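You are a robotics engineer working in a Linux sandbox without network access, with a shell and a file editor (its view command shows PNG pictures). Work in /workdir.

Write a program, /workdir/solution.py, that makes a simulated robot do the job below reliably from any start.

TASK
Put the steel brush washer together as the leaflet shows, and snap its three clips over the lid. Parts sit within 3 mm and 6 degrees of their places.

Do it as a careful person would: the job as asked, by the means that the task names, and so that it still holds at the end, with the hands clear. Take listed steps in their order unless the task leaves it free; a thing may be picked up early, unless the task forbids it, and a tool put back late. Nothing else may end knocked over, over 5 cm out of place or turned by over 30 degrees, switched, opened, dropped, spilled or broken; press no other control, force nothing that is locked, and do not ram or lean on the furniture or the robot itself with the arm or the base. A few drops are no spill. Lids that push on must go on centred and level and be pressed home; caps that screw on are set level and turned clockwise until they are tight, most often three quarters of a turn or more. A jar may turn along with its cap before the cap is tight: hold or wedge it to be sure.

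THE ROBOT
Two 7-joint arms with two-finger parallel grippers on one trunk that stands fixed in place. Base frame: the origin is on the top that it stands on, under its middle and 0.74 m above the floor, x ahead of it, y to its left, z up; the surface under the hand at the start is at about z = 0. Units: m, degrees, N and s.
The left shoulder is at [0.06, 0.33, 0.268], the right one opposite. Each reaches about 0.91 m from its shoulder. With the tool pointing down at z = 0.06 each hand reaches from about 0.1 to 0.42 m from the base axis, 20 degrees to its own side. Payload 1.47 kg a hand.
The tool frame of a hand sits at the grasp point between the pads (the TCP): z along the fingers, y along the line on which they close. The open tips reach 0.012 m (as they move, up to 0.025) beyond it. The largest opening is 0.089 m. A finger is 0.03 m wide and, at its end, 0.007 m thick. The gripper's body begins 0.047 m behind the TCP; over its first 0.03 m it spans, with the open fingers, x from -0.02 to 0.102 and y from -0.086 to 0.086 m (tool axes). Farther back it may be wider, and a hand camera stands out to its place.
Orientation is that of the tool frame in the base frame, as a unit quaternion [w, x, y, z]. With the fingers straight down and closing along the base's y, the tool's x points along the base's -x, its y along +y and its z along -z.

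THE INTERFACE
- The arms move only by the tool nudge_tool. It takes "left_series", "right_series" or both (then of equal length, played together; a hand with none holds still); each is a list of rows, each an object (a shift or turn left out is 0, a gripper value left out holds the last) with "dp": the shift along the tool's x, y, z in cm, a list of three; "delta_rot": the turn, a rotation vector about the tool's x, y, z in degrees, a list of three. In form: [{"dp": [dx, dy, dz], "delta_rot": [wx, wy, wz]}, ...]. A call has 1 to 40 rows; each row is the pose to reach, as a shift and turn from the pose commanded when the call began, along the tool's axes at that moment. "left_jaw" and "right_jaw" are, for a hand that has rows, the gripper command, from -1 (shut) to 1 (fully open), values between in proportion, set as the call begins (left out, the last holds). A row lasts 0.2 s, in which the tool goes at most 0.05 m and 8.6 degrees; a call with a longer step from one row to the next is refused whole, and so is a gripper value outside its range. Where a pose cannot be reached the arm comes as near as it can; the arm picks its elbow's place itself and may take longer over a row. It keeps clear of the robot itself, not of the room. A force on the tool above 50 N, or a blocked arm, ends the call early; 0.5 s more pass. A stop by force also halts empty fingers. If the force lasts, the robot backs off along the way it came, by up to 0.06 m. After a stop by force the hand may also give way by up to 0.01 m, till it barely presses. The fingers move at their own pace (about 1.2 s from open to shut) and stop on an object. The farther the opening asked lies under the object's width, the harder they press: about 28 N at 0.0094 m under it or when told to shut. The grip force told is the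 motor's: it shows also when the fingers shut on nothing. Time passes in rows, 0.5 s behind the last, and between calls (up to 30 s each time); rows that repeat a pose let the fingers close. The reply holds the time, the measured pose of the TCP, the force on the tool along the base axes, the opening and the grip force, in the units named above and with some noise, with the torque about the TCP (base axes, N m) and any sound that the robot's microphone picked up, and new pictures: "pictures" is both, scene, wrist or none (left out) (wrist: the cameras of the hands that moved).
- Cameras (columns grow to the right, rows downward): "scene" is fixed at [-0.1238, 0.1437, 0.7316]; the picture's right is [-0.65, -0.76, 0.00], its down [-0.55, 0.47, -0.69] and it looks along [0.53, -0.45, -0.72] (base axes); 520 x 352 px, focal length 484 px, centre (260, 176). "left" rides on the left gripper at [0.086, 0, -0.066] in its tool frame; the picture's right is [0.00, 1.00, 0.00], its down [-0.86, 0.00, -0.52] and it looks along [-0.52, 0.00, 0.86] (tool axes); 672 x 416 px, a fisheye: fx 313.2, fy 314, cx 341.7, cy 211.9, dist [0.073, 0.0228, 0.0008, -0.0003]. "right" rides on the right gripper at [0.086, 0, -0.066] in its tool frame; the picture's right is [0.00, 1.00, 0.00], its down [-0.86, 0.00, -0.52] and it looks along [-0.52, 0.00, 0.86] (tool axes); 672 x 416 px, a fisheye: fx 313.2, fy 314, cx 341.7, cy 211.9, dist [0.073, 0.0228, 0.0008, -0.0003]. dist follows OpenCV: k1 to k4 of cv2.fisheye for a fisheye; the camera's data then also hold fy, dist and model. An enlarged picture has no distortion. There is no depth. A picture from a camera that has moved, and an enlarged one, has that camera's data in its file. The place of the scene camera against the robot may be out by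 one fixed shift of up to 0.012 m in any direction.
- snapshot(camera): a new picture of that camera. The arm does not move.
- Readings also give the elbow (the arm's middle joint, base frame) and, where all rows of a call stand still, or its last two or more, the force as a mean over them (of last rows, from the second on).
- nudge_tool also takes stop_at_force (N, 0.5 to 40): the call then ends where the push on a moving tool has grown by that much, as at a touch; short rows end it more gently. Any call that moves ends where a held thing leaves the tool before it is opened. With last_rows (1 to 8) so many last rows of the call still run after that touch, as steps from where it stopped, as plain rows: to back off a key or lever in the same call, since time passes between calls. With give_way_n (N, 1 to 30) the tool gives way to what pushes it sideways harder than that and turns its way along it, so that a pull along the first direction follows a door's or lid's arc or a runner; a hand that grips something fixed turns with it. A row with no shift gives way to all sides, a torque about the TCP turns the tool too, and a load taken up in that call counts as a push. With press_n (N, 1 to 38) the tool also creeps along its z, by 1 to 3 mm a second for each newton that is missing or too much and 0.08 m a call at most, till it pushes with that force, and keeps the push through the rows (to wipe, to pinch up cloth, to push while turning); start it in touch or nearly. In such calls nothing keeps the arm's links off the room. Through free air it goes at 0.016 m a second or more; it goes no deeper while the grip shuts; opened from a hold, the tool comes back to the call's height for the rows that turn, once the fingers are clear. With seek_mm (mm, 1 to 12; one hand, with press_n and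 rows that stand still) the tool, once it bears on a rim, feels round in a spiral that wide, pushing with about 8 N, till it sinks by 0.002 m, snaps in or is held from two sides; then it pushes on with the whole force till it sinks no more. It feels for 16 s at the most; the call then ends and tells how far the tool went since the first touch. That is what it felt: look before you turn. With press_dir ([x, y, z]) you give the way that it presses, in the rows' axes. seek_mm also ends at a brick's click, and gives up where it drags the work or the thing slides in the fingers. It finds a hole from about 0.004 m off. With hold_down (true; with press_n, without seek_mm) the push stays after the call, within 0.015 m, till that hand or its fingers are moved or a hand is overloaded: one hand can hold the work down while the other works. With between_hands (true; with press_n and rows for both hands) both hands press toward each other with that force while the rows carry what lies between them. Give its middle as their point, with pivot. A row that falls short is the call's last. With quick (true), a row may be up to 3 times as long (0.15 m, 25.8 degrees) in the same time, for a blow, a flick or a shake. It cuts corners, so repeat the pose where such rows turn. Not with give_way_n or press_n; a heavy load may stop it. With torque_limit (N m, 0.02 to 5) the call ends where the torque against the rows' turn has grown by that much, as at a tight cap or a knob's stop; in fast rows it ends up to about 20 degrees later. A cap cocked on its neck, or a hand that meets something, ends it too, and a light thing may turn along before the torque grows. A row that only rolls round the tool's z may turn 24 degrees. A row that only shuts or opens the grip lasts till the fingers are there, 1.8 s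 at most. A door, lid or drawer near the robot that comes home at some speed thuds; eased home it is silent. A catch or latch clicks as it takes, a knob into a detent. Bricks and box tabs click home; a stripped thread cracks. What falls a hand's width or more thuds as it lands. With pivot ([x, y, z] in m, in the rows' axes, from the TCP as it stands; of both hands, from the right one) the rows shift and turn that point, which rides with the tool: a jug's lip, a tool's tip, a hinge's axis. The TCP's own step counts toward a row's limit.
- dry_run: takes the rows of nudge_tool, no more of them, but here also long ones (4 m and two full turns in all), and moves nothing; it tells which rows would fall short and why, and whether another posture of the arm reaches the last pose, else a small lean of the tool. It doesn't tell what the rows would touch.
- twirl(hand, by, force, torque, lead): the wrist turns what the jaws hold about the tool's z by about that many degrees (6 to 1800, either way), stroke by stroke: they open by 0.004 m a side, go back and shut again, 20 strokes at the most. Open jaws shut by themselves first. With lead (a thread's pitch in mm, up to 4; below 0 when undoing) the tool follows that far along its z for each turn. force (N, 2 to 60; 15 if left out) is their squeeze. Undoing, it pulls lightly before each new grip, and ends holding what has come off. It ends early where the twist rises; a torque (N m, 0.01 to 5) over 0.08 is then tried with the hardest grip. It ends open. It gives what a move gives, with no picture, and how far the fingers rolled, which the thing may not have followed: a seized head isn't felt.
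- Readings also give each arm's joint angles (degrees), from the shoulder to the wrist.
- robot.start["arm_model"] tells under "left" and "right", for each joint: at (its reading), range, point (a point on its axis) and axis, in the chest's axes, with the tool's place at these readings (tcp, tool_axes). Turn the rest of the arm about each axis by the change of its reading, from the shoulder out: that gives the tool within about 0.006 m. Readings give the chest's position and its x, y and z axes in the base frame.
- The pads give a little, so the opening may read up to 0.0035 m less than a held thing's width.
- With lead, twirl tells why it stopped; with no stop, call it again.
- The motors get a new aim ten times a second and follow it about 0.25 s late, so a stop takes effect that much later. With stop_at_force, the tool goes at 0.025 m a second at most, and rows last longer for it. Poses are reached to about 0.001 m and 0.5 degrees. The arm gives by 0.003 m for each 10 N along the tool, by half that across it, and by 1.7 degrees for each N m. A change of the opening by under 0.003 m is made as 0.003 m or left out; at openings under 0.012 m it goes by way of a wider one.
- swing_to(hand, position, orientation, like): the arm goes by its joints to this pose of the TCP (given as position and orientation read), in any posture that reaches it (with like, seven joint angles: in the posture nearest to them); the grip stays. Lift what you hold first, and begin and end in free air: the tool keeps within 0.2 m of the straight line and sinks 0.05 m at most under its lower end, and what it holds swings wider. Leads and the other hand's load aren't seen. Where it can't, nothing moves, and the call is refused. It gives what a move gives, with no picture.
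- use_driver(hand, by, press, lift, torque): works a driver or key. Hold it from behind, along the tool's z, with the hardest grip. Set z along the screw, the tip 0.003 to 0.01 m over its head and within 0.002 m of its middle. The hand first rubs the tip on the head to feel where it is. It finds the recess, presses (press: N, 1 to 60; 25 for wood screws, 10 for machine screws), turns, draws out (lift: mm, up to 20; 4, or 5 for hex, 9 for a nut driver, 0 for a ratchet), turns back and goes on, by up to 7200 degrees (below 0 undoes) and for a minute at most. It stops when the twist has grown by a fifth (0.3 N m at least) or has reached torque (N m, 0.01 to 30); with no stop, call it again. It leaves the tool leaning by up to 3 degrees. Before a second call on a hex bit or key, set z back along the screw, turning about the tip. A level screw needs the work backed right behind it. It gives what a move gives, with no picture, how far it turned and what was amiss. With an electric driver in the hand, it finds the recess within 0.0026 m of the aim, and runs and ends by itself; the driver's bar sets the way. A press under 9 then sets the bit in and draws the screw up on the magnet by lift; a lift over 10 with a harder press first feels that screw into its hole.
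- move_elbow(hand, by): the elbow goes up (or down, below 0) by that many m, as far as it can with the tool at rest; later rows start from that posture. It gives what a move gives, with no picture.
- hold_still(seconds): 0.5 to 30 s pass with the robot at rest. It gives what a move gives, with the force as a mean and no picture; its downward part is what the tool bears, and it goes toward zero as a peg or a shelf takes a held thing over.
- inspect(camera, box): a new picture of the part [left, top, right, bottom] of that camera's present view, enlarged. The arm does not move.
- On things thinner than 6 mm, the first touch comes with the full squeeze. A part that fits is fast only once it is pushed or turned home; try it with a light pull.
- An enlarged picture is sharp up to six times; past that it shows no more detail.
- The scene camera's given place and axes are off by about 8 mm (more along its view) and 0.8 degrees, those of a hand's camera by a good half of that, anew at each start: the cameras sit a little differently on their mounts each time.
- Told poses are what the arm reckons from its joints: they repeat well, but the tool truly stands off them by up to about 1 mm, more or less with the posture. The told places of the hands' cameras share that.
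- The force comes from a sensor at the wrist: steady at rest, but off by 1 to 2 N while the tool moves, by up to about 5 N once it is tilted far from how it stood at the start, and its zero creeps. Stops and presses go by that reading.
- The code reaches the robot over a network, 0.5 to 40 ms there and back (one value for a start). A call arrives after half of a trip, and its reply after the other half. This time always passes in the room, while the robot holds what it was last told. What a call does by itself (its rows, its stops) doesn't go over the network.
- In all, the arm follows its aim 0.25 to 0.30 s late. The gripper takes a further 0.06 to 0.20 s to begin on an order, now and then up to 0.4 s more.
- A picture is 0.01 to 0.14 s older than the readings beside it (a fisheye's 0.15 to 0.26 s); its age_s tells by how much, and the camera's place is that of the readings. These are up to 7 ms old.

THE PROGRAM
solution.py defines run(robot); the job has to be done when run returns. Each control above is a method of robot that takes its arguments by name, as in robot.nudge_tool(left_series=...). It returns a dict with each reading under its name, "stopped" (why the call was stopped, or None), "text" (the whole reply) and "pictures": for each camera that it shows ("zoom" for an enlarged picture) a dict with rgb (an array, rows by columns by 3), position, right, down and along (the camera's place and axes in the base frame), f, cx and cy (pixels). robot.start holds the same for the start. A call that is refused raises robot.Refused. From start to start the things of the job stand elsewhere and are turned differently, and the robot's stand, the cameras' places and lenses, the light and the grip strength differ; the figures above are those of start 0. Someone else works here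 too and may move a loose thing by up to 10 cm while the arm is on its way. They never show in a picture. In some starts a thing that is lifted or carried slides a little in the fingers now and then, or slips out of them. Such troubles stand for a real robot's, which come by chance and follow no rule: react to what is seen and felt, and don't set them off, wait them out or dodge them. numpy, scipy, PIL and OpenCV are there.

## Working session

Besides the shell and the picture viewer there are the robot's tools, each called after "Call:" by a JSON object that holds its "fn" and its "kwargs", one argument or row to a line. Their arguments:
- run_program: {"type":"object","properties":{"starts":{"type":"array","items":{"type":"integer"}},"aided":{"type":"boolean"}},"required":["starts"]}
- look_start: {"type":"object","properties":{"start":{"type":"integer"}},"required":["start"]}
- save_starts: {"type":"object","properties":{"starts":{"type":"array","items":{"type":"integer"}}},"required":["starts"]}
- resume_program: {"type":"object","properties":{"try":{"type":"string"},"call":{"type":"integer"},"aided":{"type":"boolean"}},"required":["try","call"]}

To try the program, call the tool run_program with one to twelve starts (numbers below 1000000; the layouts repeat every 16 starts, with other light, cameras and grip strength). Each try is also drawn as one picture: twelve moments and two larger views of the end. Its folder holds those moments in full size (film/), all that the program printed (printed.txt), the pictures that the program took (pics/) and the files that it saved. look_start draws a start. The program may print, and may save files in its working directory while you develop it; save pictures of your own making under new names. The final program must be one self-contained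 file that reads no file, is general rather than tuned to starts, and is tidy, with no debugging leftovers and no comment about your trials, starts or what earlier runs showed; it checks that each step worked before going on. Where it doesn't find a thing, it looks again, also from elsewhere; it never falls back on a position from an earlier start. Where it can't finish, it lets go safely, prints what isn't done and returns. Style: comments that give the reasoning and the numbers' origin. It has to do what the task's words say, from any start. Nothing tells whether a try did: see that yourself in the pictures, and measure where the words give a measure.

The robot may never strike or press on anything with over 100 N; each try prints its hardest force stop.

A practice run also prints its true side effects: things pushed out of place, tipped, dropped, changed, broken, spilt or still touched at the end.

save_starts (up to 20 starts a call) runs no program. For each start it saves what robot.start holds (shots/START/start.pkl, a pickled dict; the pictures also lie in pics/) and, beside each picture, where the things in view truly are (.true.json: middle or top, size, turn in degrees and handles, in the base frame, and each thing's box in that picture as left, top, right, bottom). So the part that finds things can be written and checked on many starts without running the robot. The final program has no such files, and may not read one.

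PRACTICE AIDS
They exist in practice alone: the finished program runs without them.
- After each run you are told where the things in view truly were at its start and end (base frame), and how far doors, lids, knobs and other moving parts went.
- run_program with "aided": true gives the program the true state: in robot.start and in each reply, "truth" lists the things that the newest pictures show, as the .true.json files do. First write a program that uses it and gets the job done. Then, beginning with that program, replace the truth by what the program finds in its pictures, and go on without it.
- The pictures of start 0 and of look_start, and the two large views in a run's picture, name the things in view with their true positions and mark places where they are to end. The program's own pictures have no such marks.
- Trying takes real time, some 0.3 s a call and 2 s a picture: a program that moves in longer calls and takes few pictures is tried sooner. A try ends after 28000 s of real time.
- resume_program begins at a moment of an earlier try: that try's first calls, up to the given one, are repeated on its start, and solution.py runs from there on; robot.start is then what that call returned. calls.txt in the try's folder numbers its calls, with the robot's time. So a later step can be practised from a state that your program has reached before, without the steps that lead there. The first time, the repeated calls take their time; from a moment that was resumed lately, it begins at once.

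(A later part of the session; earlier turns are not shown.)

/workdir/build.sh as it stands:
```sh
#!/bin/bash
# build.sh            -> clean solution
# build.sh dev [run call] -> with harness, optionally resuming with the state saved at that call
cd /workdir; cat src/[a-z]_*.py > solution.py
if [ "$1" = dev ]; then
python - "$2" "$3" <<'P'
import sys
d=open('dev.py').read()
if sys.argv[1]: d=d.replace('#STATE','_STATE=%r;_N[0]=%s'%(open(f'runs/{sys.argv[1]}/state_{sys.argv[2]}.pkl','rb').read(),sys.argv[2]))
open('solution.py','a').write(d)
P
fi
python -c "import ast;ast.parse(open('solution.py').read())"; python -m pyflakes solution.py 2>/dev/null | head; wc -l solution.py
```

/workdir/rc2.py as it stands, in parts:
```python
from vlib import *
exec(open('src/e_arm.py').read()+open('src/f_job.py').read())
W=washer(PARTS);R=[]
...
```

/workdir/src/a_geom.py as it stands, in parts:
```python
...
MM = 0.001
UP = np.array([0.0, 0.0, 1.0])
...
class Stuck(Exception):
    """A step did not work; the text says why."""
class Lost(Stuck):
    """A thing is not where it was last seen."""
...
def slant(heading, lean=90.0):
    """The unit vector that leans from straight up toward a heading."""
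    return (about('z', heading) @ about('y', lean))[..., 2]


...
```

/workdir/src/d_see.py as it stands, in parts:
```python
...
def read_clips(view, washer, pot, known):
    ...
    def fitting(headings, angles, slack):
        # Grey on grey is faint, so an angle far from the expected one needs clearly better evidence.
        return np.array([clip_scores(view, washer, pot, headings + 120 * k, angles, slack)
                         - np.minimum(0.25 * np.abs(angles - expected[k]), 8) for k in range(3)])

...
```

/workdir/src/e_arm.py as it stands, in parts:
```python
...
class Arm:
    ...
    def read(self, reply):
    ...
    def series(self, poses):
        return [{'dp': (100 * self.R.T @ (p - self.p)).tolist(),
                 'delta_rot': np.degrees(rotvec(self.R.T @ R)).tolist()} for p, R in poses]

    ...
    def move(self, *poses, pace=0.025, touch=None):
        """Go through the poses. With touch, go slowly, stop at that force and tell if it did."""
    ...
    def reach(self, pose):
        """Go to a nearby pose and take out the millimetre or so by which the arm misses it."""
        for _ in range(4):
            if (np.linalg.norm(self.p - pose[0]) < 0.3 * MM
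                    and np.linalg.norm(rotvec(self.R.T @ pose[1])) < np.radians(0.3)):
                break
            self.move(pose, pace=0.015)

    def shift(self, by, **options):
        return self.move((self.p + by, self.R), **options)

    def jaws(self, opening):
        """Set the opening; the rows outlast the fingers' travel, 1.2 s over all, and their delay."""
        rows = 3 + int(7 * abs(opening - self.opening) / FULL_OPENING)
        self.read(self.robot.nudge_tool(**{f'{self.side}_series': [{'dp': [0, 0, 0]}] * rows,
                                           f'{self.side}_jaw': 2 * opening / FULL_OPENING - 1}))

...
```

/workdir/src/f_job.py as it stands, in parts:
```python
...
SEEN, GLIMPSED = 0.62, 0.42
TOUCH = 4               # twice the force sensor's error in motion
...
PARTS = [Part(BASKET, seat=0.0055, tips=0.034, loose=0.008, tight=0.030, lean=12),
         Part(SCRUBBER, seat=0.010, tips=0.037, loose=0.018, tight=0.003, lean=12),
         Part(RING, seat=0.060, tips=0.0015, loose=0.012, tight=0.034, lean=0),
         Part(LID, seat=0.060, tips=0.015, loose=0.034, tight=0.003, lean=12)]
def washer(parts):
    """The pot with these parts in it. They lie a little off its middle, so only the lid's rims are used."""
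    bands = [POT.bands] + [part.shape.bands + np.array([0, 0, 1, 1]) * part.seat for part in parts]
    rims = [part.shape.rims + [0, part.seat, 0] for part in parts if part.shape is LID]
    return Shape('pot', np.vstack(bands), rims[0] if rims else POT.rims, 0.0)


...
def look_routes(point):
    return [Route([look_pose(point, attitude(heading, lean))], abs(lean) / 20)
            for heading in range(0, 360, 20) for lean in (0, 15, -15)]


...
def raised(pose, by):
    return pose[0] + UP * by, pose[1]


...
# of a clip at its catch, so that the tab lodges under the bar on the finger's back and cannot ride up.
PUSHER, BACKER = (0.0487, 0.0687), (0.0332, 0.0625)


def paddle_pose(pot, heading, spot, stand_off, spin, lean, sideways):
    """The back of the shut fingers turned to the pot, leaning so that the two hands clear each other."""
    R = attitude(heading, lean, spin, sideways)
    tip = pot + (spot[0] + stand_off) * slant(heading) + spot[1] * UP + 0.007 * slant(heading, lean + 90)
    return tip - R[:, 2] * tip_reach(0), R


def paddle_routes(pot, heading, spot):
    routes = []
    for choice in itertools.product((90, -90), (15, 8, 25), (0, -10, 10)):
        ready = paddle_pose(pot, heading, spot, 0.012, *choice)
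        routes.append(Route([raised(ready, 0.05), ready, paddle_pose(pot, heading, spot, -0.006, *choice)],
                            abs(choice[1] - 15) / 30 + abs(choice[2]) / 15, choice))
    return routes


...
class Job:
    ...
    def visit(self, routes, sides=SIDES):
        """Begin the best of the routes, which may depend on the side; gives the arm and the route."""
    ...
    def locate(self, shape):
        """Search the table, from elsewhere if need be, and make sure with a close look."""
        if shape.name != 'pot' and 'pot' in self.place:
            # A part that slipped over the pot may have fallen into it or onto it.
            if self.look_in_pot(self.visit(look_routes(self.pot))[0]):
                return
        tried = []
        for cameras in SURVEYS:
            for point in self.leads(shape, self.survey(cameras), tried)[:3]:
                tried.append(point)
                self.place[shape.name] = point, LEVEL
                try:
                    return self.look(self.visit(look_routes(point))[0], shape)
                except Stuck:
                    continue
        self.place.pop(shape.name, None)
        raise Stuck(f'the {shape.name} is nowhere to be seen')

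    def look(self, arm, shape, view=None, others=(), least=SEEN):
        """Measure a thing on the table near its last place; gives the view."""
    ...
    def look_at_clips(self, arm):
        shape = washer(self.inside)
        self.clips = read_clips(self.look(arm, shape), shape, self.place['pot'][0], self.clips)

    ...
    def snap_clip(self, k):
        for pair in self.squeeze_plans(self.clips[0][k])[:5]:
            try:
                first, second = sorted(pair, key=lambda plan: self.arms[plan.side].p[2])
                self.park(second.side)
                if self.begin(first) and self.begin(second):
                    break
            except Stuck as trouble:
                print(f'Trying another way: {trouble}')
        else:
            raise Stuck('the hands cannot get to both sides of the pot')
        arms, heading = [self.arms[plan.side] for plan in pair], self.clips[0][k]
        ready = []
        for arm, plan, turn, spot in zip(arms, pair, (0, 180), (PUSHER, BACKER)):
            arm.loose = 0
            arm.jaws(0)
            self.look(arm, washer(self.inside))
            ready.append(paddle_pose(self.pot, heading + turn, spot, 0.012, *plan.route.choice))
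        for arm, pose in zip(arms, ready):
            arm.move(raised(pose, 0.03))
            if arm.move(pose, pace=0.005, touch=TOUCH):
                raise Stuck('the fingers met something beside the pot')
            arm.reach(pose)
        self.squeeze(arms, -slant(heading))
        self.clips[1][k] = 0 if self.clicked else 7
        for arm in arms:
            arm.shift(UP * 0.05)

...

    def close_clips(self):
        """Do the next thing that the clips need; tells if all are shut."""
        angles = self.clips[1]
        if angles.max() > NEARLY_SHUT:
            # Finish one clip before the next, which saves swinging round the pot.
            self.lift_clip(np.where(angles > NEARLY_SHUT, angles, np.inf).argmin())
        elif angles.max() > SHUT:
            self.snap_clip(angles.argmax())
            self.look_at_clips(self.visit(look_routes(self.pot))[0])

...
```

```bash
cd /workdir && python - <<'E'
p='src/d_see.py';s=open(p).read()
s=s.replace("""        # Grey on grey is faint, so an angle far from the expected one needs clearly better evidence.
""","""        # From above, a clip near level looks much the same over a wide range of angles. So an angle other
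        # than the expected one must score better by up to 8; a shut clip and one at its catch differ by 15 or more.
""").replace("np.minimum(0.25 * np.abs(angles - expected[k]), 8)","np.minimum(np.abs(angles - expected[k]), 8)")
open(p,'w').write(s)
p='src/f_job.py';s=open(p).read()
old=s[s.index("        arms, heading = [self.arms[plan.side] for plan in pair]"):s.index("    def close_clips")]
new='''        arms, heading, planned = [self.arms[plan.side] for plan in pair], self.clips[0][k], self.pot
        for arm in arms:
            arm.loose = 0
            arm.jaws(0)
        # Each hand goes by its own look, as the two arms' errors differ.
        ready = []
        for arm, plan, turn, spot in zip(arms, pair, (0, 180), (PUSHER, BACKER)):
            self.look(arm, washer(self.inside), least=GLIMPSED)
            if np.linalg.norm(self.pot - planned) > 5 * MM:
                raise Lost(washer(self.inside))
            ready.append(paddle_pose(self.pot, heading + turn, spot, STAND_OFF, *plan.route.choice))
        for arm, pose in zip(arms, ready):
            arm.move(raised(pose, 0.03))
            if arm.move(pose, pace=0.005, touch=TOUCH):
                raise Stuck('the fingers met something beside the pot')
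            arm.reach(pose)
        if self.squeeze(arms, -slant(heading)):
            self.clips[1][k] = 0
        for arm in arms:
            arm.shift(UP * 0.05)

    def squeeze(self, arms, inward):
        """Move both hands in alike, so that the pot stays between them; tells if the catch clicked."""
        def both(step):
            rows = {f'{arm.side}_series': arm.series([(arm.p + way * inward * step * s, arm.R) for s in (0.5, 1, 1)])
                    for arm, way in zip(arms, (1, -1))}
            reply = self.robot.nudge_tool(**rows)
            for arm in arms:
                arm.read(reply)
            return reply

        # Once in touch, each arm yields by 0.7 mm a newton, and a catch takes up to 35 N.
        gone = 0.0
        for step in [STAND_OFF] + [0.002] * 20:
            reply = both(step)
            gone += step
            push = max(abs(arm.force @ inward) for arm in arms)
            missed = gone > STAND_OFF + 0.01 and push < TOUCH
            if 'click' in reply['text'] or reply['stopped'] or push > 44 or missed:
                break
        both(-gone / 2)
        both(-gone / 2)
        return 'click' in reply['text']

'''
s=s.replace(old,new)
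s=s.replace("PUSHER, BACKER = (0.0487, 0.0687), (0.0332, 0.0625)\n","PUSHER, BACKER = (0.0487, 0.0687), (0.0332, 0.0625)\nSTAND_OFF = 0.012\n")
s=s.replace("ready = paddle_pose(pot, heading, spot, 0.012, *choice)","ready = paddle_pose(pot, heading, spot, STAND_OFF, *choice)")
s=s.replace('''                try:
                    return self.look(self.visit(look_routes(point))[0], shape)
                except Stuck:
''','''                try:
                    arm = self.visit(look_routes(point))[0]
                    return self.look_at_clips(arm) if len(self.inside) == len(PARTS) else self.look(arm, shape)
                except Stuck:
''')
open(p,'w').write(s)
E
./build.sh dev
cat > lg.sh <<'E'
#!/bin/bash
# lg.sh RUN : the notable lines
for d in "$@"; do for r in /workdir/runs/$d*; do echo "== $(basename $r)"; grep -v "fit \|both\| plan \|clips h\|stop: stopped in row.*as much as was asked\|lift_clip\|seat \|calibrate\|put_in\|snap_clip" $r/printed.txt | cut -c1-210 | head -${N:-25}; done; done
E
chmod +x lg.sh
```

```text
1579 solution.py
```

Call:
{"fn": "run_program", "kwargs": {
  "starts": [0,1,3,4],
  "aided": true
}}

```text
start 0: the program ran to its end; ended at 666 s after 437 calls; force stops 0; side effects: none; picture: runs/025_start0/film.png
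truly, at the start (base frame, m): steel brush washer middle [0.353, -0.122, 0.033], turned 157.0 degrees; sieve basket middle [0.366, -0.306, 0.025], turned -175.0 degrees; blue scrubber middle [0.228, -0.121, 0.023], turned -69.0 degrees; orange sealing ring middle [0.208, -0.263, 0.018], turned -85.0 degrees; brush washer lid middle [0.175, -0.454, 0.015], turned 150.0 degrees; first toggle clip middle [0.374, -0.074, 0.033], turned to 115.0 degrees (shut 0.0, open 115.0); third toggle clip middle [0.385, -0.169, 0.033], turned to 115.0 degrees (shut 0.0, open 115.0); brush washer leaflet middle [0.553, -0.275, 0.133], turned -85.0 degrees; second toggle clip middle [0.298, -0.132, 0.033], turned to 115.0 degrees (shut 0.0, open 115.0); draining tray middle [0.252, -0.299, 0.007], turned -85.0 degrees; violet watercolour pan middle [0.257, 0.077, 0.012], turned -96.0 degrees; three well mixing dish middle [0.327, 0.147, 0.014], turned -90.0 degrees; black watercolour pan middle [0.257, 0.125, 0.012], turned -87.0 degrees; scarlet watercolour pan middle [0.193, 0.076, 0.012], turned -85.0 degrees; large pan tray middle [0.265, 0.147, 0.005], turned -90.0 degrees; maroon watercolour pan middle [0.257, 0.171, 0.012], turned -92.0 degrees
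truly, at the end (base frame, m): steel brush washer middle [0.357, -0.125, 0.033], turned 151.0 degrees; sieve basket middle [0.356, -0.128, 0.031], turned -172.0 degrees; blue scrubber middle [0.357, -0.128, 0.033], turned -61.0 degrees; orange sealing ring middle [0.356, -0.127, 0.064], turned -74.0 degrees; brush washer lid middle [0.356, -0.127, 0.075], turned -133.0 degrees; colour chart middle [0.584, 0.41, 0.133], turned -90.0 degrees; brush washer leaflet middle [0.553, -0.275, 0.133], turned -85.0 degrees
truly, parts that move: first toggle clip turns from 0 (shut) to 115 (open) degrees: 115 at the start, -0 to 115 on the way, 0 at the end; third toggle clip turns from 0 (shut) to 115 (open) degrees: 115 at the start, -0 to 115 on the way, 0 at the end; second toggle clip turns from 0 (shut) to 115 (open) degrees: 115 at the start, -0 to 115 on the way, 0 at the end
0.6]
[380]   both [ 335.4 -166.7   83.8] [-2.7 -6.5  2.7] [389.1 -73.9  87.5] [2.8 6.5 1.4]
[381]   both [ 335.6 -166.4   83.9] [-4.9 -9.   4.2] [389.1 -74.1  87.6] [3.  7.9 2.1]
[382]   both [ 336.1 -166.    83.8] [ -7.9 -11.6   6.2] [389.7 -74.5  87.7] [ 4.3 11.7  3.4]
[383]   both [ 336.3 -165.5   83.8] [ -9.3 -16.3   8.4] [389.2 -76.5  88.1] [ 4.9 11.5  4.3]
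[384]    heard: click
[384]   both [ 336.6 -165.2   83.8] [-11.1 -18.2   9.5] [389.2 -76.9  88.3] [ 6.  14.1  4.2]
[385]   both [ 335.4 -168.2   84. ] [ 0.2  0.2 -0.2] [388.7 -73.4  87.4] [ 0.2 -0.1  0.8]
[386]   both [ 329.3 -178.6   83.4] [ 0.1  0.3 -0.2] [394.7 -62.9  88.2] [ 0.  -0.3  0.6]
[390]  plan right cost 0.05 gap 98 [] [ -6 -31  44 152  26  55  18]
[393]   fit look pot r 0.77 [ 357.6 -126.5   -0.7] tilt 0.0 err [ 0.7  1.3 -0.7] tt 0
[393]   clips h -59.0 [ 0. -1.  5.] exp [-1.  0.  5.] true [0.0, 0.0, 7.1]
[393] snap_clip 2
[393]  plan right cost 0.17 gap 38 [90 15  0] [  2   7  25 125   4  63 -66]
[397]  plan left cost 0.60 gap 76 [-90  25   0] [  21   17   55  122  -51   53 -162]
[404]   fit look pot l 0.73 [ 358.9 -125.5    0.1] tilt 0.0 err [2.  2.3 0.1] tt 0
[405]   fit look pot r 0.89 [ 357.3 -126.7   -0.5] tilt 0.0 err [ 0.4  1.1 -0.5] tt 0
[418]   both [ 402.9 -126.    83.5] [0.3 0.2 0. ] [ 293.4 -126.4   87.1] [-0.2 -0.4  0.7]
[419]   both [ 401.8 -126.4   83.9] [ 3.2  0.3 -1.1] [ 294.3 -127.4   87.5] [-3.5 -0.3  1.3]
[420]   both [ 401.6 -127.    83.8] [ 5.6  0.1 -1.9] [ 294.6 -127.3   87.5] [-4.9 -0.2  1.1]
[421]   both [ 400.9 -126.9   84.4] [ 8.1 -0.5 -2.7] [ 294.6 -127.7   87.5] [-8.3  0.9  2.1]
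[422]   both [ 400.4 -127.1   85.1] [10.5 -0.7 -2.7] [ 294.  -128.    87.4] [-10.9   0.7   1.5]
[423]   both [ 400.  -127.4   85.4] [12.7 -0.8 -2.9] [ 294.  -128.    87.5] [-12.9   0.7   1. ]
[424]   both [ 399.5 -127.5   86.2] [16.  -1.4 -3.3] [ 294.3 -128.2   87.5] [-16.2   1.2   1.7]
[425]    heard: click
[425]   both [ 398.8 -127.4   87.1] [17.1 -1.4 -1.6] [ 296.2 -128.4   88.1] [-15.8   0.9   2.7]
[426]   both [ 401.8 -126.5   83.3] [ 0.   0.3 -0.2] [ 294.8 -126.8   88.1] [ 0.4 -0.5  1.2]
[427]   both [ 414.8 -126.1   83.5] [ 0.1  0.3 -0.1] [ 281.9 -126.6   87.7] [ 0.6 -0.4  1.2]
[431]  plan right cost 0.07 gap 120 [] [  6 -23  22 151  11  50 -60]
[434]   fit look pot r 0.74 [ 356.  -127.4   -0.7] tilt 0.0 err [ 1.1  1.4 -0.7] tt 0
[434]   clips h -59.5 [ 0. -1.  0.] exp [ 0. -1.  0.] true [0.0, 0.0, 0.0]
Done: the washer is together and its three clips are shut.
[437] cpu 89

start 1: the program ran to its end; ended at 884 s after 601 calls; force stops 0; side effects: none; picture: runs/025_start1/film.png
truly, at the start (base frame, m): steel brush washer middle [0.302, -0.245, 0.033], turned 18.0 degrees; sieve basket middle [0.426, -0.188, 0.025], turned -42.0 degrees; blue scrubber middle [0.465, -0.494, 0.023], turned 107.0 degrees; orange sealing ring middle [0.291, -0.353, 0.018], turned -90.0 degrees; brush washer lid middle [0.311, -0.509, 0.016], turned 41.0 degrees; second toggle clip middle [0.338, -0.201, 0.033], turned to 115.0 degrees (shut 0.0, open 115.0); violet watercolour pan middle [0.307, 0.027, 0.012], turned -96.0 degrees; brush washer leaflet middle [0.614, -0.365, 0.133], turned -90.0 degrees; three well mixing dish middle [0.377, 0.097, 0.014], turned -90.0 degrees; black watercolour pan middle [0.307, 0.076, 0.012], turned -87.0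 degrees; scarlet watercolour pan middle [0.243, 0.027, 0.012], turned -85.0 degrees; large pan tray middle [0.315, 0.097, 0.005], turned -90.0 degrees; sky watercolour pan middle [0.243, 0.073, 0.012], turned -96.0 degrees; third toggle clip middle [0.247, -0.23, 0.033], turned to 115.0 degrees (shut 0.0, open 115.0); maroon watercolour pan middle [0.307, 0.121, 0.012], turned -92.0 degrees; draining tray middle [0.331, -0.393, 0.007], turned -90.0 degrees
truly, at the end (base frame, m): steel brush washer middle [0.302, -0.245, 0.033], turned 18.0 degrees; sieve basket middle [0.302, -0.242, 0.031], turned -53.0 degrees; blue scrubber middle [0.301, -0.242, 0.033], turned 146.0 degrees; orange sealing ring middle [0.302, -0.241, 0.064], turned -63.0 degrees; brush washer lid middle [0.387, -0.32, 0.024], turned 57.0 degrees; brush washer leaflet middle [0.614, -0.365, 0.133], turned -90.0 degrees; colour chart middle [0.634, 0.36, 0.133], turned -90.0 degrees
truly, parts that move: second toggle clip turns from 0 (shut) to 115 (open) degrees: 115 at the start, 115 to 115 on the way, 115 at the end; third toggle clip turns from 0 (shut) to 115 (open) degrees: 115 at the start, 115 to 115 on the way, 115 at the end; first toggle clip turns from 0 (shut) to 115 (open) degrees: 115 at the start, 115 to 115 on the way, 115 at the end
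ck: the lid is not where it was
[533] let_go
[533] locate lid
[533]  plan right cost 0.14 gap 119 [] [ 155   40 -143  159   27   58 -150]
[536]   fit look pot r 0.92 [ 301.4 -241.3   -0.1] tilt 0.0 err [ 0.8 -0.3 -0.1] tt 0
[536]   fit look_in_pot lid r 0.42 [ 301.2 -241.1   57.6] tilt 0.5 err [-85.8  78.9  54.6] tt 8
[536]   fit look_in_pot lid r 0.28 [ 295.7 -249.1   57.8] tilt 1.4 err [-91.3  70.9  54.8] tt 8
[536]  plan right cost 0.37 gap 121 [] [ 122   26 -140  122    8   97  156]
[543]  plan right cost 0.20 gap 71 [] [ 108   58 -118  112   43  119  162]
[546]  plan right cost 0.11 gap 113 [] [ 102   46 -108  140   48   67  144]
[549]   fit look lid r 0.42 [ 387.7 -317.9    8.3] tilt 3.8 err [0.7 2.1 5.3] tt 8
[549]  plan right cost 0.07 gap 33 [] [147  49 -96 127  53  71 144]
[552]   fit look lid r 0.26 [238.5  27.4   6.4] tilt 0.4 err [-148.5  347.4    3.4] tt 8
[552]  plan right cost 0.06 gap 44 [] [131  44 -77 107  47  69 138]
[555]   fit look lid r 0.18 [243.9 114.    8.9] tilt 0.2 err [-143.1  434.     5.9] tt 8
[555]  plan right cost 0.13 gap 103 [] [  87   45 -116  107   28  112  144]
[558]  plan right cost 0.35 gap 113 [] [ 102   12  -77   95   20  101 -156]
[565]  plan right cost 0.17 gap 140 [] [ 110   36 -119  147   37   59 -156]
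[568]   fit look lid r 0.44 [ 387.6 -318.     7.9] tilt 5.1 err [0.6 2.  4.9] tt 8
[568]  plan right cost 0.10 gap 135 [] [  99   38  -63  101   37   65 -156]
[571]   fit look lid r 0.09 [389.5  79.6   7.8] tilt 0.5 err [  2.5 399.6   4.8] tt 8
[571]  plan right cost 0.03 gap 112 [] [  99   46  -66   93   44   71 -156]
[574]   fit look lid r 0.15 [389.5 115.3   6.9] tilt 0.4 err [  2.5 435.3   3.9] tt 8
[574]  plan right cost 0.35 gap 142 [] [  83   43 -111  122   27   94  138]
[581]  plan right cost 0.36 gap 137 [] [ 160   15 -129  120   21   88 -156]
[588]  plan right cost 0.10 gap 49 [] [ 133   25  -86  126   31   56 -150]
[591]   fit look lid r 0.14 [289.8  31.4   7.5] tilt 0.3 err [-97.2 351.4   4.5] tt 8
[591]  plan right cost 0.09 gap 87 [] [  97   30  -56  105   28   60 -150]
[594]   fit look lid r 0.10 [390.8  80.7  -7. ] tilt 0.3 err [  3.8 400.7 -10. ] tt 8
[594]  plan right cost 0.11 gap 86 [] [  98   -3  -39  133   -2   49 -120]
[597]   fit look lid r 0.24 [241.8  30.6   8.1] tilt 0.8 err [-145.2  350.6    5.1] tt 8
Setback: the lid is nowhere to be seen
[597] let_go
Not done: the lid is not in; a clip is open by 115 degrees; a clip is open by 115 degrees; a clip is open by 115 degrees
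[601] cpu 110

start 3: the program ran to its end; ended at 1089 s after 679 calls; force stops 2, the hardest at 62 N; side effects: none; picture: runs/025_start3/film.png
truly, at the start (base frame, m): steel brush washer middle [0.256, -0.275, 0.033], turned -85.0 degrees; sieve basket middle [0.373, -0.156, 0.025], turned -29.0 degrees; blue scrubber middle [0.191, -0.185, 0.023], turned 136.0 degrees; orange sealing ring middle [0.262, -0.45, 0.018], turned -112.0 degrees; brush washer lid middle [0.165, -0.574, 0.016], turned -30.0 degrees; draining tray middle [0.284, -0.502, 0.007], turned -112.0 degrees; brush washer leaflet middle [0.564, -0.353, 0.133], turned -90.0 degrees; three well mixing dish middle [0.327, 0.047, 0.014], turned -90.0 degrees; second toggle clip middle [0.291, -0.32, 0.033], turned to 115.0 degrees (shut 0.0, open 115.0); violet watercolour pan middle [0.257, -0.023, 0.012], turned -96.0 degrees; black watercolour pan middle [0.257, 0.026, 0.012], turned -87.0 degrees; large pan tray middle [0.265, 0.047, 0.005], turned -90.0 degrees; maroon watercolour pan middle [0.257, 0.071, 0.012], turned -92.0 degrees; forest watercolour pan middle [0.257, 0.115, 0.012], turned -97.0 degrees; first toggle clip middle [0.204, -0.279, 0.033], turned to 115.0 degrees (shut 0.0, open 115.0); third toggle clip middle [0.283, -0.225, 0.033], turned to 115.0 degrees (shut 0.0, open 115.0)
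truly, at the end (base frame, m): steel brush washer middle [0.256, -0.278, 0.033], turned -85.0 degrees; sieve basket middle [0.259, -0.279, 0.031], turned -42.0 degrees; blue scrubber middle [0.259, -0.28, 0.033], turned 141.0 degrees; orange sealing ring middle [0.259, -0.278, 0.064], turned -62.0 degrees; brush washer lid middle [0.259, -0.278, 0.075], turned 53.0 degrees; colour chart middle [0.584, 0.31, 0.133], turned -90.0 degrees; brush washer leaflet middle [0.565, -0.353, 0.133], turned -90.0 degrees
truly, parts that move: second toggle clip turns from 0 (shut) to 115 (open) degrees: 115 at the start, 6.6 to 115 on the way, 7.2 at the end; first toggle clip turns from 0 (shut) to 115 (open) degrees: 115 at the start, 6.6 to 115 on the way, 7.1 at the end; third toggle clip turns from 0 (shut) to 115 (open) degrees: 115 at the start, 6.4 to 115 on the way, 7.2 at the end
8   84  -33   66 -162]
[634] REFUSED swing_to it found no way there; nothing moved
Trying another way: swing refused: it found no way there; nothing moved
[635]  plan right cost 0.37 gap 62 [-90  25   0] [ 140   16 -131  143   13   73   84]
[638]  plan left cost 0.96 gap 69 [-90  15   0] [  41   89  107   79 -106  115 -150]
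[640] REFUSED swing_to it found no way there; nothing moved
Trying another way: swing refused: it found no way there; nothing moved
[641]  plan right cost 0.37 gap 62 [-90  25   0] [ 140   16 -131  143   13   73   84]
[643]  plan left cost 0.95 gap 45 [90  8  0] [-87 -36 164  83   1  61  -6]
[647] REFUSED swing_to it found no way there; nothing moved
Trying another way: swing refused: it found no way there; nothing moved
Setback: the hands cannot get to both sides of the pot
[647] let_go
[649] snap_clip 2
[651]  plan left cost 0.83 gap 69 [90 15  0] [-139  -89  -73   79 -106  115   30]
[654]   stop: stopped (left hand): the arm was blocked (arm near the other arm); the commanded pose is now the measured one ('l', array([  85.9, -202.1,  680.2]), array([-8.1, 16. , 12.4]))
Trying another way: stopped (left hand): the arm was blocked (arm near the other arm); the commanded pose is now the measured one
[655]   stop: stopped (right hand): the arm was blocked; the commanded pose is now the measured one ('l', array([-49.4, -38.5, 707.9]), array([ 0.9,  2.5, -2.1]))
Trying another way: stopped (right hand): the arm was blocked; the commanded pose is now the measured one
[658]  plan right cost 0.04 gap 57 [-90  15   0] [ 146   28 -136  151   21   67   78]
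[662]  plan left cost 0.76 gap 27 [90 25  0] [ 94  36 -10  84 -22  62  12]
[665] REFUSED swing_to it found no way there; nothing moved
Trying another way: swing refused: it found no way there; nothing moved
[667]  plan right cost 0.04 gap 57 [-90  15   0] [ 146   28 -136  151   21   67   78]
[669]  plan left cost 0.82 gap 67 [-90  25   0] [  81   36    8   84  -33   66 -162]
[671] REFUSED swing_to it found no way there; nothing moved
Trying another way: swing refused: it found no way there; nothing moved
[672]  plan right cost 0.35 gap 62 [-90  25   0] [ 140   16 -131  143   13   73   84]
[675]  plan left cost 1.06 gap 69 [90 15 10] [-131  -34 -139   97  -46   54   24]
Trying another way: the left arm has no clear way
Setback: the hands cannot get to both sides of the pot
[675] let_go
Not done: a clip is open by 6 degrees; a clip is open by 6 degrees; a clip is open by 7 degrees
[679] cpu 164

start 4: the program ran to its end; ended at 427 s after 334 calls; force stops 0; side effects: none; picture: runs/025_start4/film.png
truly, at the start (base frame, m): steel brush washer middle [0.283, -0.121, 0.033], turned -99.0 degrees; sieve basket middle [0.155, -0.173, 0.025], turned 18.0 degrees; blue scrubber middle [0.441, -0.158, 0.023], turned -110.0 degrees; orange sealing ring middle [0.295, -0.255, 0.018], turned -90.0 degrees; brush washer lid middle [0.419, -0.436, 0.015], turned 71.0 degrees; third toggle clip middle [0.32, -0.078, 0.033], turned to 115.0 degrees (shut 0.0, open 115.0); draining tray middle [0.335, -0.295, 0.007], turned -90.0 degrees; second toggle clip middle [0.305, -0.173, 0.033], turned to 115.0 degrees (shut 0.0, open 115.0); violet watercolour pan middle [0.307, 0.127, 0.012], turned -96.0 degrees; brush washer leaflet middle [0.602,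 -0.265, 0.133], turned -91.0 degrees; three well mixing dish middle [0.377, 0.197, 0.014], turned -90.0 degrees; first toggle clip middle [0.231, -0.113, 0.033], turned to 115.0 degrees (shut 0.0, open 115.0); black watercolour pan middle [0.307, 0.175, 0.012], turned -87.0 degrees; scarlet watercolour pan middle [0.243, 0.126, 0.012], turned -85.0 degrees; large pan tray middle [0.315, 0.197, 0.005], turned -90.0 degrees; maroon watercolour pan middle [0.307, 0.221, 0.012], turned -92.0 degrees
truly, at the end (base frame, m): steel brush washer middle [0.284, -0.122, 0.033], turned -101.0 degrees; sieve basket middle [0.287, -0.123, 0.031], turned 35.0 degrees; blue scrubber middle [0.288, -0.122, 0.033], turned -122.0 degrees; orange sealing ring middle [0.287, -0.123, 0.064], turned -86.0 degrees; brush washer lid middle [0.419, -0.436, 0.015], turned 71.0 degrees; colour chart middle [0.634, 0.46, 0.133], turned -90.0 degrees; brush washer leaflet middle [0.602, -0.265, 0.133], turned -91.0 degrees
truly, parts that move: third toggle clip turns from 0 (shut) to 115 (open) degrees: 115 at the start, 115 to 115 on the way, 115 at the end; second toggle clip turns from 0 (shut) to 115 (open) degrees: 115 at the start, 115 to 115 on the way, 115 at the end; first toggle clip turns from 0 (shut) to 115 (open) degrees: 115 at the start, 115 to 115 on the way, 115 at the end
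0.5 err [1.1 0.5 0.2] tt 0
[283]   fit look lid r 0.99 [ 419.9 -435.5    0. ] tilt 0.2 err [0.9 0.5 0. ] tt 0
[283]   fit take lid r 0.98 [ 420.1 -435.5   -0.1] tilt 0.3 err [ 1.1  0.5 -0.1] tt 0
[288]   stop: stopped in row 2 (right hand): the force on the tool changed by as much as was asked; the commanded pose now lies on the row's line, as far along as t ('r', array([ 421. , -433.8,   60. ]), array([-0.3,  3.3,  2.3]))
Setback: the fingers met something over the lid
[288] let_go
[290] put_in lid
[290]  plan right cost 1.06 gap 12 [] [ 76  39 -98 132  44  63 132]
[295]   fit look lid r 0.98 [ 420.  -435.4    0.1] tilt 0.5 err [1.  0.6 0.1] tt 0
[297]   fit look lid r 0.99 [ 419.9 -435.4    0.1] tilt 0.3 err [0.9 0.6 0.1] tt 0
[297]   fit take lid r 0.97 [ 420.  -435.4    0. ] tilt 0.4 err [1.  0.6 0. ] tt 0
[302]   stop: stopped in row 2 (right hand): the force on the tool changed by as much as was asked; the commanded pose now lies on the row's line, as far along as t ('r', array([ 421.6, -433.2,   60.7]), array([-0.3,  3.8,  2.5]))
Setback: the fingers met something over the lid
[302] let_go
[304] put_in lid
[304]  plan right cost 1.04 gap 13 [] [ 76  39 -98 132  44  63 132]
[309]   fit look lid r 0.98 [ 420.  -435.6    0.3] tilt 0.5 err [1.  0.4 0.3] tt 0
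[311]   fit look lid r 0.99 [ 419.8 -435.3   -0. ] tilt 0.3 err [ 0.8  0.7 -0. ] tt 0
[311]   fit take lid r 0.99 [ 420.1 -435.5   -0.4] tilt 0.2 err [ 1.1  0.5 -0.4] tt 0
[316]   stop: stopped in row 2 (right hand): the force on the tool changed by as much as was asked; the commanded pose now lies on the row's line, as far along as t ('r', array([ 421.7, -433.5,   60.2]), array([0.7, 3.2, 2.3]))
Setback: the fingers met something over the lid
[316] let_go
[318] put_in lid
[318]  plan right cost 1.05 gap 13 [] [ 76  39 -98 132  44  63 132]
[323]   fit look lid r 0.98 [ 420.  -435.2    0.2] tilt 0.5 err [1.  0.8 0.2] tt 0
[325]   fit look lid r 0.99 [ 419.9 -435.4    0.2] tilt 0.3 err [0.9 0.6 0.2] tt 0
[325]   fit take lid r 0.98 [ 420.  -435.3    0. ] tilt 0.3 err [1.  0.7 0. ] tt 0
[330]   stop: stopped in row 2 (right hand): the force on the tool changed by as much as was asked; the commanded pose now lies on the row's line, as far along as t ('r', array([ 421.5, -433.1,   60.8]), array([1.7, 3.1, 0.9]))
Setback: the fingers met something over the lid
[330] let_go
Not done: the lid is not in; a clip is open by 115 degrees; a clip is open by 115 degrees; a clip is open by 115 degrees
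[334] cpu 51
```

```bash
cd /workdir
N=14 ./lg.sh 025_start0 025_start1 025_start4; N=60 ./lg.sh 025_start3; grep -n "put_in lid" -A28 runs/025_start1/printed.txt | head -60 | cut -c1-200
```

```text
== 025_start0
[18]   calib [-4.95  5.94  4.78] [ 0.63 -0.31  0.65] left 0.17 [1.4  0.71 0.  ]
[29]   calib [-3.07  1.25  0.53] [-0.1  -0.35 -0.23] left 0.15 [1.75 1.62 0.  ]
Setback: the basket is not where it was
[64] let_go
[64] locate basket
[331]    heard: click
[346] REFUSED swing_to it found no way there; nothing moved
Trying another way: swing refused: it found no way there; nothing moved
Trying another way: the left arm has no clear way
[384]    heard: click
[425]    heard: click
Done: the washer is together and its three clips are shut.
[437] cpu 89
== 025_start1
[19]   calib [1.56 0.   5.23] [ 0.06 -0.28  0.14] left 0.16 [ 0.57 -0.59  0.  ]
[31]   calib [ 1.05  5.71 -4.37] [ 0.3  -0.42  0.3 ] left 0.17 [-0.01  0.27  0.  ]
[137]   stop: stopped in row 10 (right hand): the held thing left the tool; the commanded pose is now the measured one ('r', array([ 327.3, -306.2,  123.3]), array([-0.1, -0.3, -0.2]))
Setback: stopped in row 10 (right hand): the held thing left the tool; the commanded pose is now the measured one
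[137] let_go
Setback: the lid is not where it was
[149] let_go
[149] locate lid
Setback: the lid is nowhere to be seen
[208] let_go
Setback: the lid is not where it was
[208] let_go
[208] locate lid
Setback: the lid is nowhere to be seen
== 025_start4
[18]   calib [ 4.88  1.66 -0.27] [ 0.5  -0.32  0.22] left 0.16 [-0.68  1.2   0.  ]
[30]   calib [-1.9  -1.8  13.14] [-0.03 -0.49 -0.56] left 0.15 [-1.79  0.91  0.  ]
Setback: the fingers met something over the lid
[134] let_go
Setback: the fingers met something over the lid
[148] let_go
Setback: the fingers met something over the lid
[162] let_go
Setback: the fingers met something over the lid
[176] let_go
Setback: the fingers met something over the lid
[190] let_go
Setback: the fingers met something over the lid
[204] let_go
== 025_start3
[20]   calib [-3.04  3.34 -6.07] [ 0.32  0.56 -0.43] left 0.16 [-1.32 -0.25  0.  ]
[33]   calib [ 1.53 -1.39  9.5 ] [-0.17 -0.09  0.19] left 0.14 [-0.26 -0.64  0.  ]
[92]   stop: stopped (right hand): the force on the tool passed its limit at 62 N (the readings are from after the stop); the commanded pose is now the measured on ('r', array([ 667. , -287.2,  500.4]), array([
Trying another way: stopped (right hand): the force on the tool passed its limit at 62 N (the readings are from after the stop); the commanded pose is now the measured one
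[93]   stop: stopped (right hand): the force on the tool passed its limit at 62 N (the readings are from after the stop); the commanded pose is now the measured on ('r', array([ 664.8, -312.3,  481.7]), array([
Trying another way: stopped (right hand): the force on the tool passed its limit at 62 N (the readings are from after the stop); the commanded pose is now the measured one
Setback: the pot is not where it was
[273] let_go
[273] locate pot
Setback: the pot is not where it was
[295] let_go
[295] locate pot
Setback: the pot is not where it was
[317] let_go
[317] locate pot
Setback: the pot is not where it was
[339] let_go
[339] locate pot
Setback: the pot is not where it was
[361] let_go
[361] locate pot
Setback: the pot is not where it was
[383] let_go
[383] locate pot
Setback: the pot is not where it was
[417] let_go
[417] locate pot
Setback: the pot is not where it was
[439] let_go
[439] locate pot
Setback: the pot is not where it was
[485] let_go
[485] locate pot
Trying another way: the left arm has no clear way
[506] REFUSED swing_to it found no way there; nothing moved
Trying another way: swing refused: it found no way there; nothing moved
[512] REFUSED swing_to it found no way there; nothing moved
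Trying another way: swing refused: it found no way there; nothing moved
[522] REFUSED swing_to it found no way there; nothing moved
Trying another way: swing refused: it found no way there; nothing moved
Trying another way: the left arm has no clear way
[527] let_go
[533] REFUSED swing_to it found no way there; nothing moved
Trying another way: swing refused: it found no way there; nothing moved
[542] REFUSED swing_to it found no way there; nothing moved
Trying another way: swing refused: it found no way there; nothing moved
[550] REFUSED swing_to it found no way there; nothing moved
Trying another way: swing refused: it found no way there; nothing moved
Trying another way: the left arm has no clear way
Trying another way: the left arm has no clear way
[559] let_go
[566] REFUSED swing_to it found no way there; nothing moved
Trying another way: swing refused: it found no way there; nothing moved
[567] REFUSED swing_to it found no way there; nothing moved
Trying another way: swing refused: it found no way there; nothing moved
[574] REFUSED swing_to it found no way there; nothing moved
Trying another way: swing refused: it found no way there; nothing moved
[585] REFUSED swing_to it found no way there; nothing moved
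Trying another way: swing refused: it found no way there; nothing moved
Trying another way: the left arm has no clear way
54:[122] put_in lid
55-[122]  plan right cost 0.28 gap 37 [] [ 100   30 -130  149   28   55  108]
56-[129]   fit look lid r 0.99 [ 310.9 -507.9    1.7] tilt 2.6 err [-0.1  1.1  2.7] tt 3
57-[131]   fit look lid r 1.00 [ 311.2 -508.     1.8] tilt 3.3 err [0.2 1.  2.8] tt 3
58-[131]   fit take lid r 0.94 [ 310.9 -508.     2.1] tilt 3.2 err [-0.1  1.   3.1] tt 3
59-[136]   fit look_in_hand lid r 0.76 [ 310.7 -508.3   82.7] tilt 3.4 err [-0.3  0.7  2.7] tt 3
60-[137]   stop: stopped in row 10 (right hand): the held thing left the tool; the commanded pose is now the measured one ('r', array([ 327.3, -306.2,  123.3]), array([-0.1, -0.3, -0.2]))
61-Setback: stopped in row 10 (right hand): the held thing left the tool; the commanded pose is now the measured one
62-[137] let_go
63-[140]   stop: stopped in row 2 (right hand): the force on the tool changed by as much as was asked; the commanded pose now lies on the row's line, as far along as t ('r', array([ 309.3, -505.8,  12
64:[144] put_in lid
65-[144]  plan right cost 0.07 gap 38 [] [  99   31 -130  149   29   55  108]
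66-[149]   fit look lid r 0.04 [ 306.  -507.3  -14.4] tilt 3.2 err [ -81.  -187.3  -17.4] tt 8
67-Setback: the lid is not where it was
68-[149] let_go
69-[149] locate lid
70-[149]  plan right cost 0.08 gap 129 [] [ 153   46 -129  156   39   64  114]
71-[152]   fit look pot r 0.91 [ 301.5 -241.3   -0.1] tilt 0.0 err [ 0.8 -0.4 -0.1] tt 0
72-[152]   fit look_in_pot lid r 0.40 [ 301.7 -241.5   50.1] tilt 0.2 err [-85.3  78.5  47.1] tt 8
73-[152]   fit look_in_pot lid r 0.39 [ 301.3 -241.6   57.6] tilt 0.4 err [-85.7  78.4  54.6] tt 8
74-[152]  plan right cost 0.15 gap 128 [] [  88   50 -123  121   25  106  132]
75-[155]  plan right cost 0.18 gap 71 [] [ 108   58 -118  112   43  119  162]
76-[158]  plan right cost 0.11 gap 113 [] [ 102   46 -108  140   48   67  144]
77-[161]   fit look lid r 0.39 [ 387.9 -317.5    7.7] tilt 3.2 err [0.9 2.5 4.7] tt 8
78-[161]  plan right cost 0.09 gap 37 [] [132  46 -78 107  48  70 138]
79-[164]   fit look lid r 0.22 [243.6 114.4  11.1] tilt 0.2 err [-143.4  434.4    8.1] tt 8
80-[164]  plan right cost 0.07 gap 110 [] [100  46 -61  88  41  71 132]
81-[167]   fit look lid r 0.16 [389.  119.2  -1.7] tilt 0.3 err [  2.  439.2  -4.7] tt 8
82-[167]  plan right cost 0.13 gap 103 [] [  87   45 -116  107   28  112  144]
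83-[170]  plan right cost 0.35 gap 113 [] [ 102   12  -77   95   20  101 -156]
84-[177]  plan right cost 0.17 gap 140 [] [ 110   36 -119  147   37   59 -156]
85-[180]   fit look lid r 0.40 [ 387.5 -318.4    8.5] tilt 1.7 err [0.5 1.6 5.5] tt 8
86-[180]  plan right cost 0.10 gap 135 [] [  99   38  -63  101   37   65 -156]
87-[183]   fit look lid r 0.12 [390.2  79.4   5.1] tilt 0.3 err [  3.2 399.4   2.1] tt 8
88-[183]  plan right cost 0.02 gap 119 [] [ 100   44  -65   96   42   69 -156]
89-[185]   fit look lid r 0.12 [389.6 113.1  -6.3] tilt 0.2 err [  2.6 433.1  -9.3] tt 8
90-[185]  plan right cost 0.35 gap 142 [] [  83   43 -111  122   27   94  138]
91-[192]  plan right cost 0.36 gap 137 [] [ 160   15 -129  120   21   88 -156]
92-[199]  plan right cost 0.08 gap 160 [] [ 148   16  -91  130   20   52 -156]
--
100:[208] put_in lid
101-Setback: the lid is not where it was
102-[208] let_go
103-[208] locate lid
104-[208]  plan right cost 0.14 gap 120 [] [ 146   44 -135  158   34   62 -156]
105-[212]   fit look pot r 0.92 [ 301.5 -241.4   -0.2] tilt 0.0 err [ 0.8 -0.5 -0.2] tt 0
106-[212]   fit look_in_pot lid r 0.39 [ 301.3 -241.3   57.4] tilt 0.5 err [-85.7  78.7  54.4] tt 8
107-[212]   fit look_in_pot lid r 0.29 [ 295.7 -249.2   57.5] tilt 1.5 err [-91.3  70.8  54.5] tt 8
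108-[212]  plan right cost 0.37 gap 127 [] [  94   44 -124  121   21  103  138]
109-[219]  plan right cost 0.18 gap 71 [] [ 108   58 -118  112   43  119  162]
110-[222]  plan right cost 0.11 gap 113 [] [ 102   46 -108  140   48   67  144]
111-[225]   fit look lid r 0.42 [ 387.5 -317.7    7.7] tilt 3.5 err [0.5 2.3 4.7] tt 8
112-[225]  plan right cost 0.12 gap 92 [] [101  51 -64  82  46  75 114]
113-[228]   fit look lid r 0.20 [385.9 155.8  11. ] tilt 0.2 err [ -1.1 475.8   8. ] tt 8
114-[228]  plan right cost 0.13 gap 30 [] [153  49 -98 128  52  71 108]
115-[232]   fit look lid r 0.13 [241.7  30.1  -6.9] tilt 0.5 err [-145.3  350.1   -9.9] tt 8
116-[232]  plan right cost 0.18 gap 103 [] [  87   45 -116  107   28  112  144]
117-[235]  plan right cost 0.35 gap 113 [] [ 102   12  -77   95   20  101 -156]
118-[242]  plan right cost 0.17 gap 140 [] [ 110   36 -119  147   37   59 -156]
119-[245]   fit look lid r 0.40 [ 387.4 -318.4    8.9] tilt 1.5 err [0.4 1.6 5.9] tt 8
```

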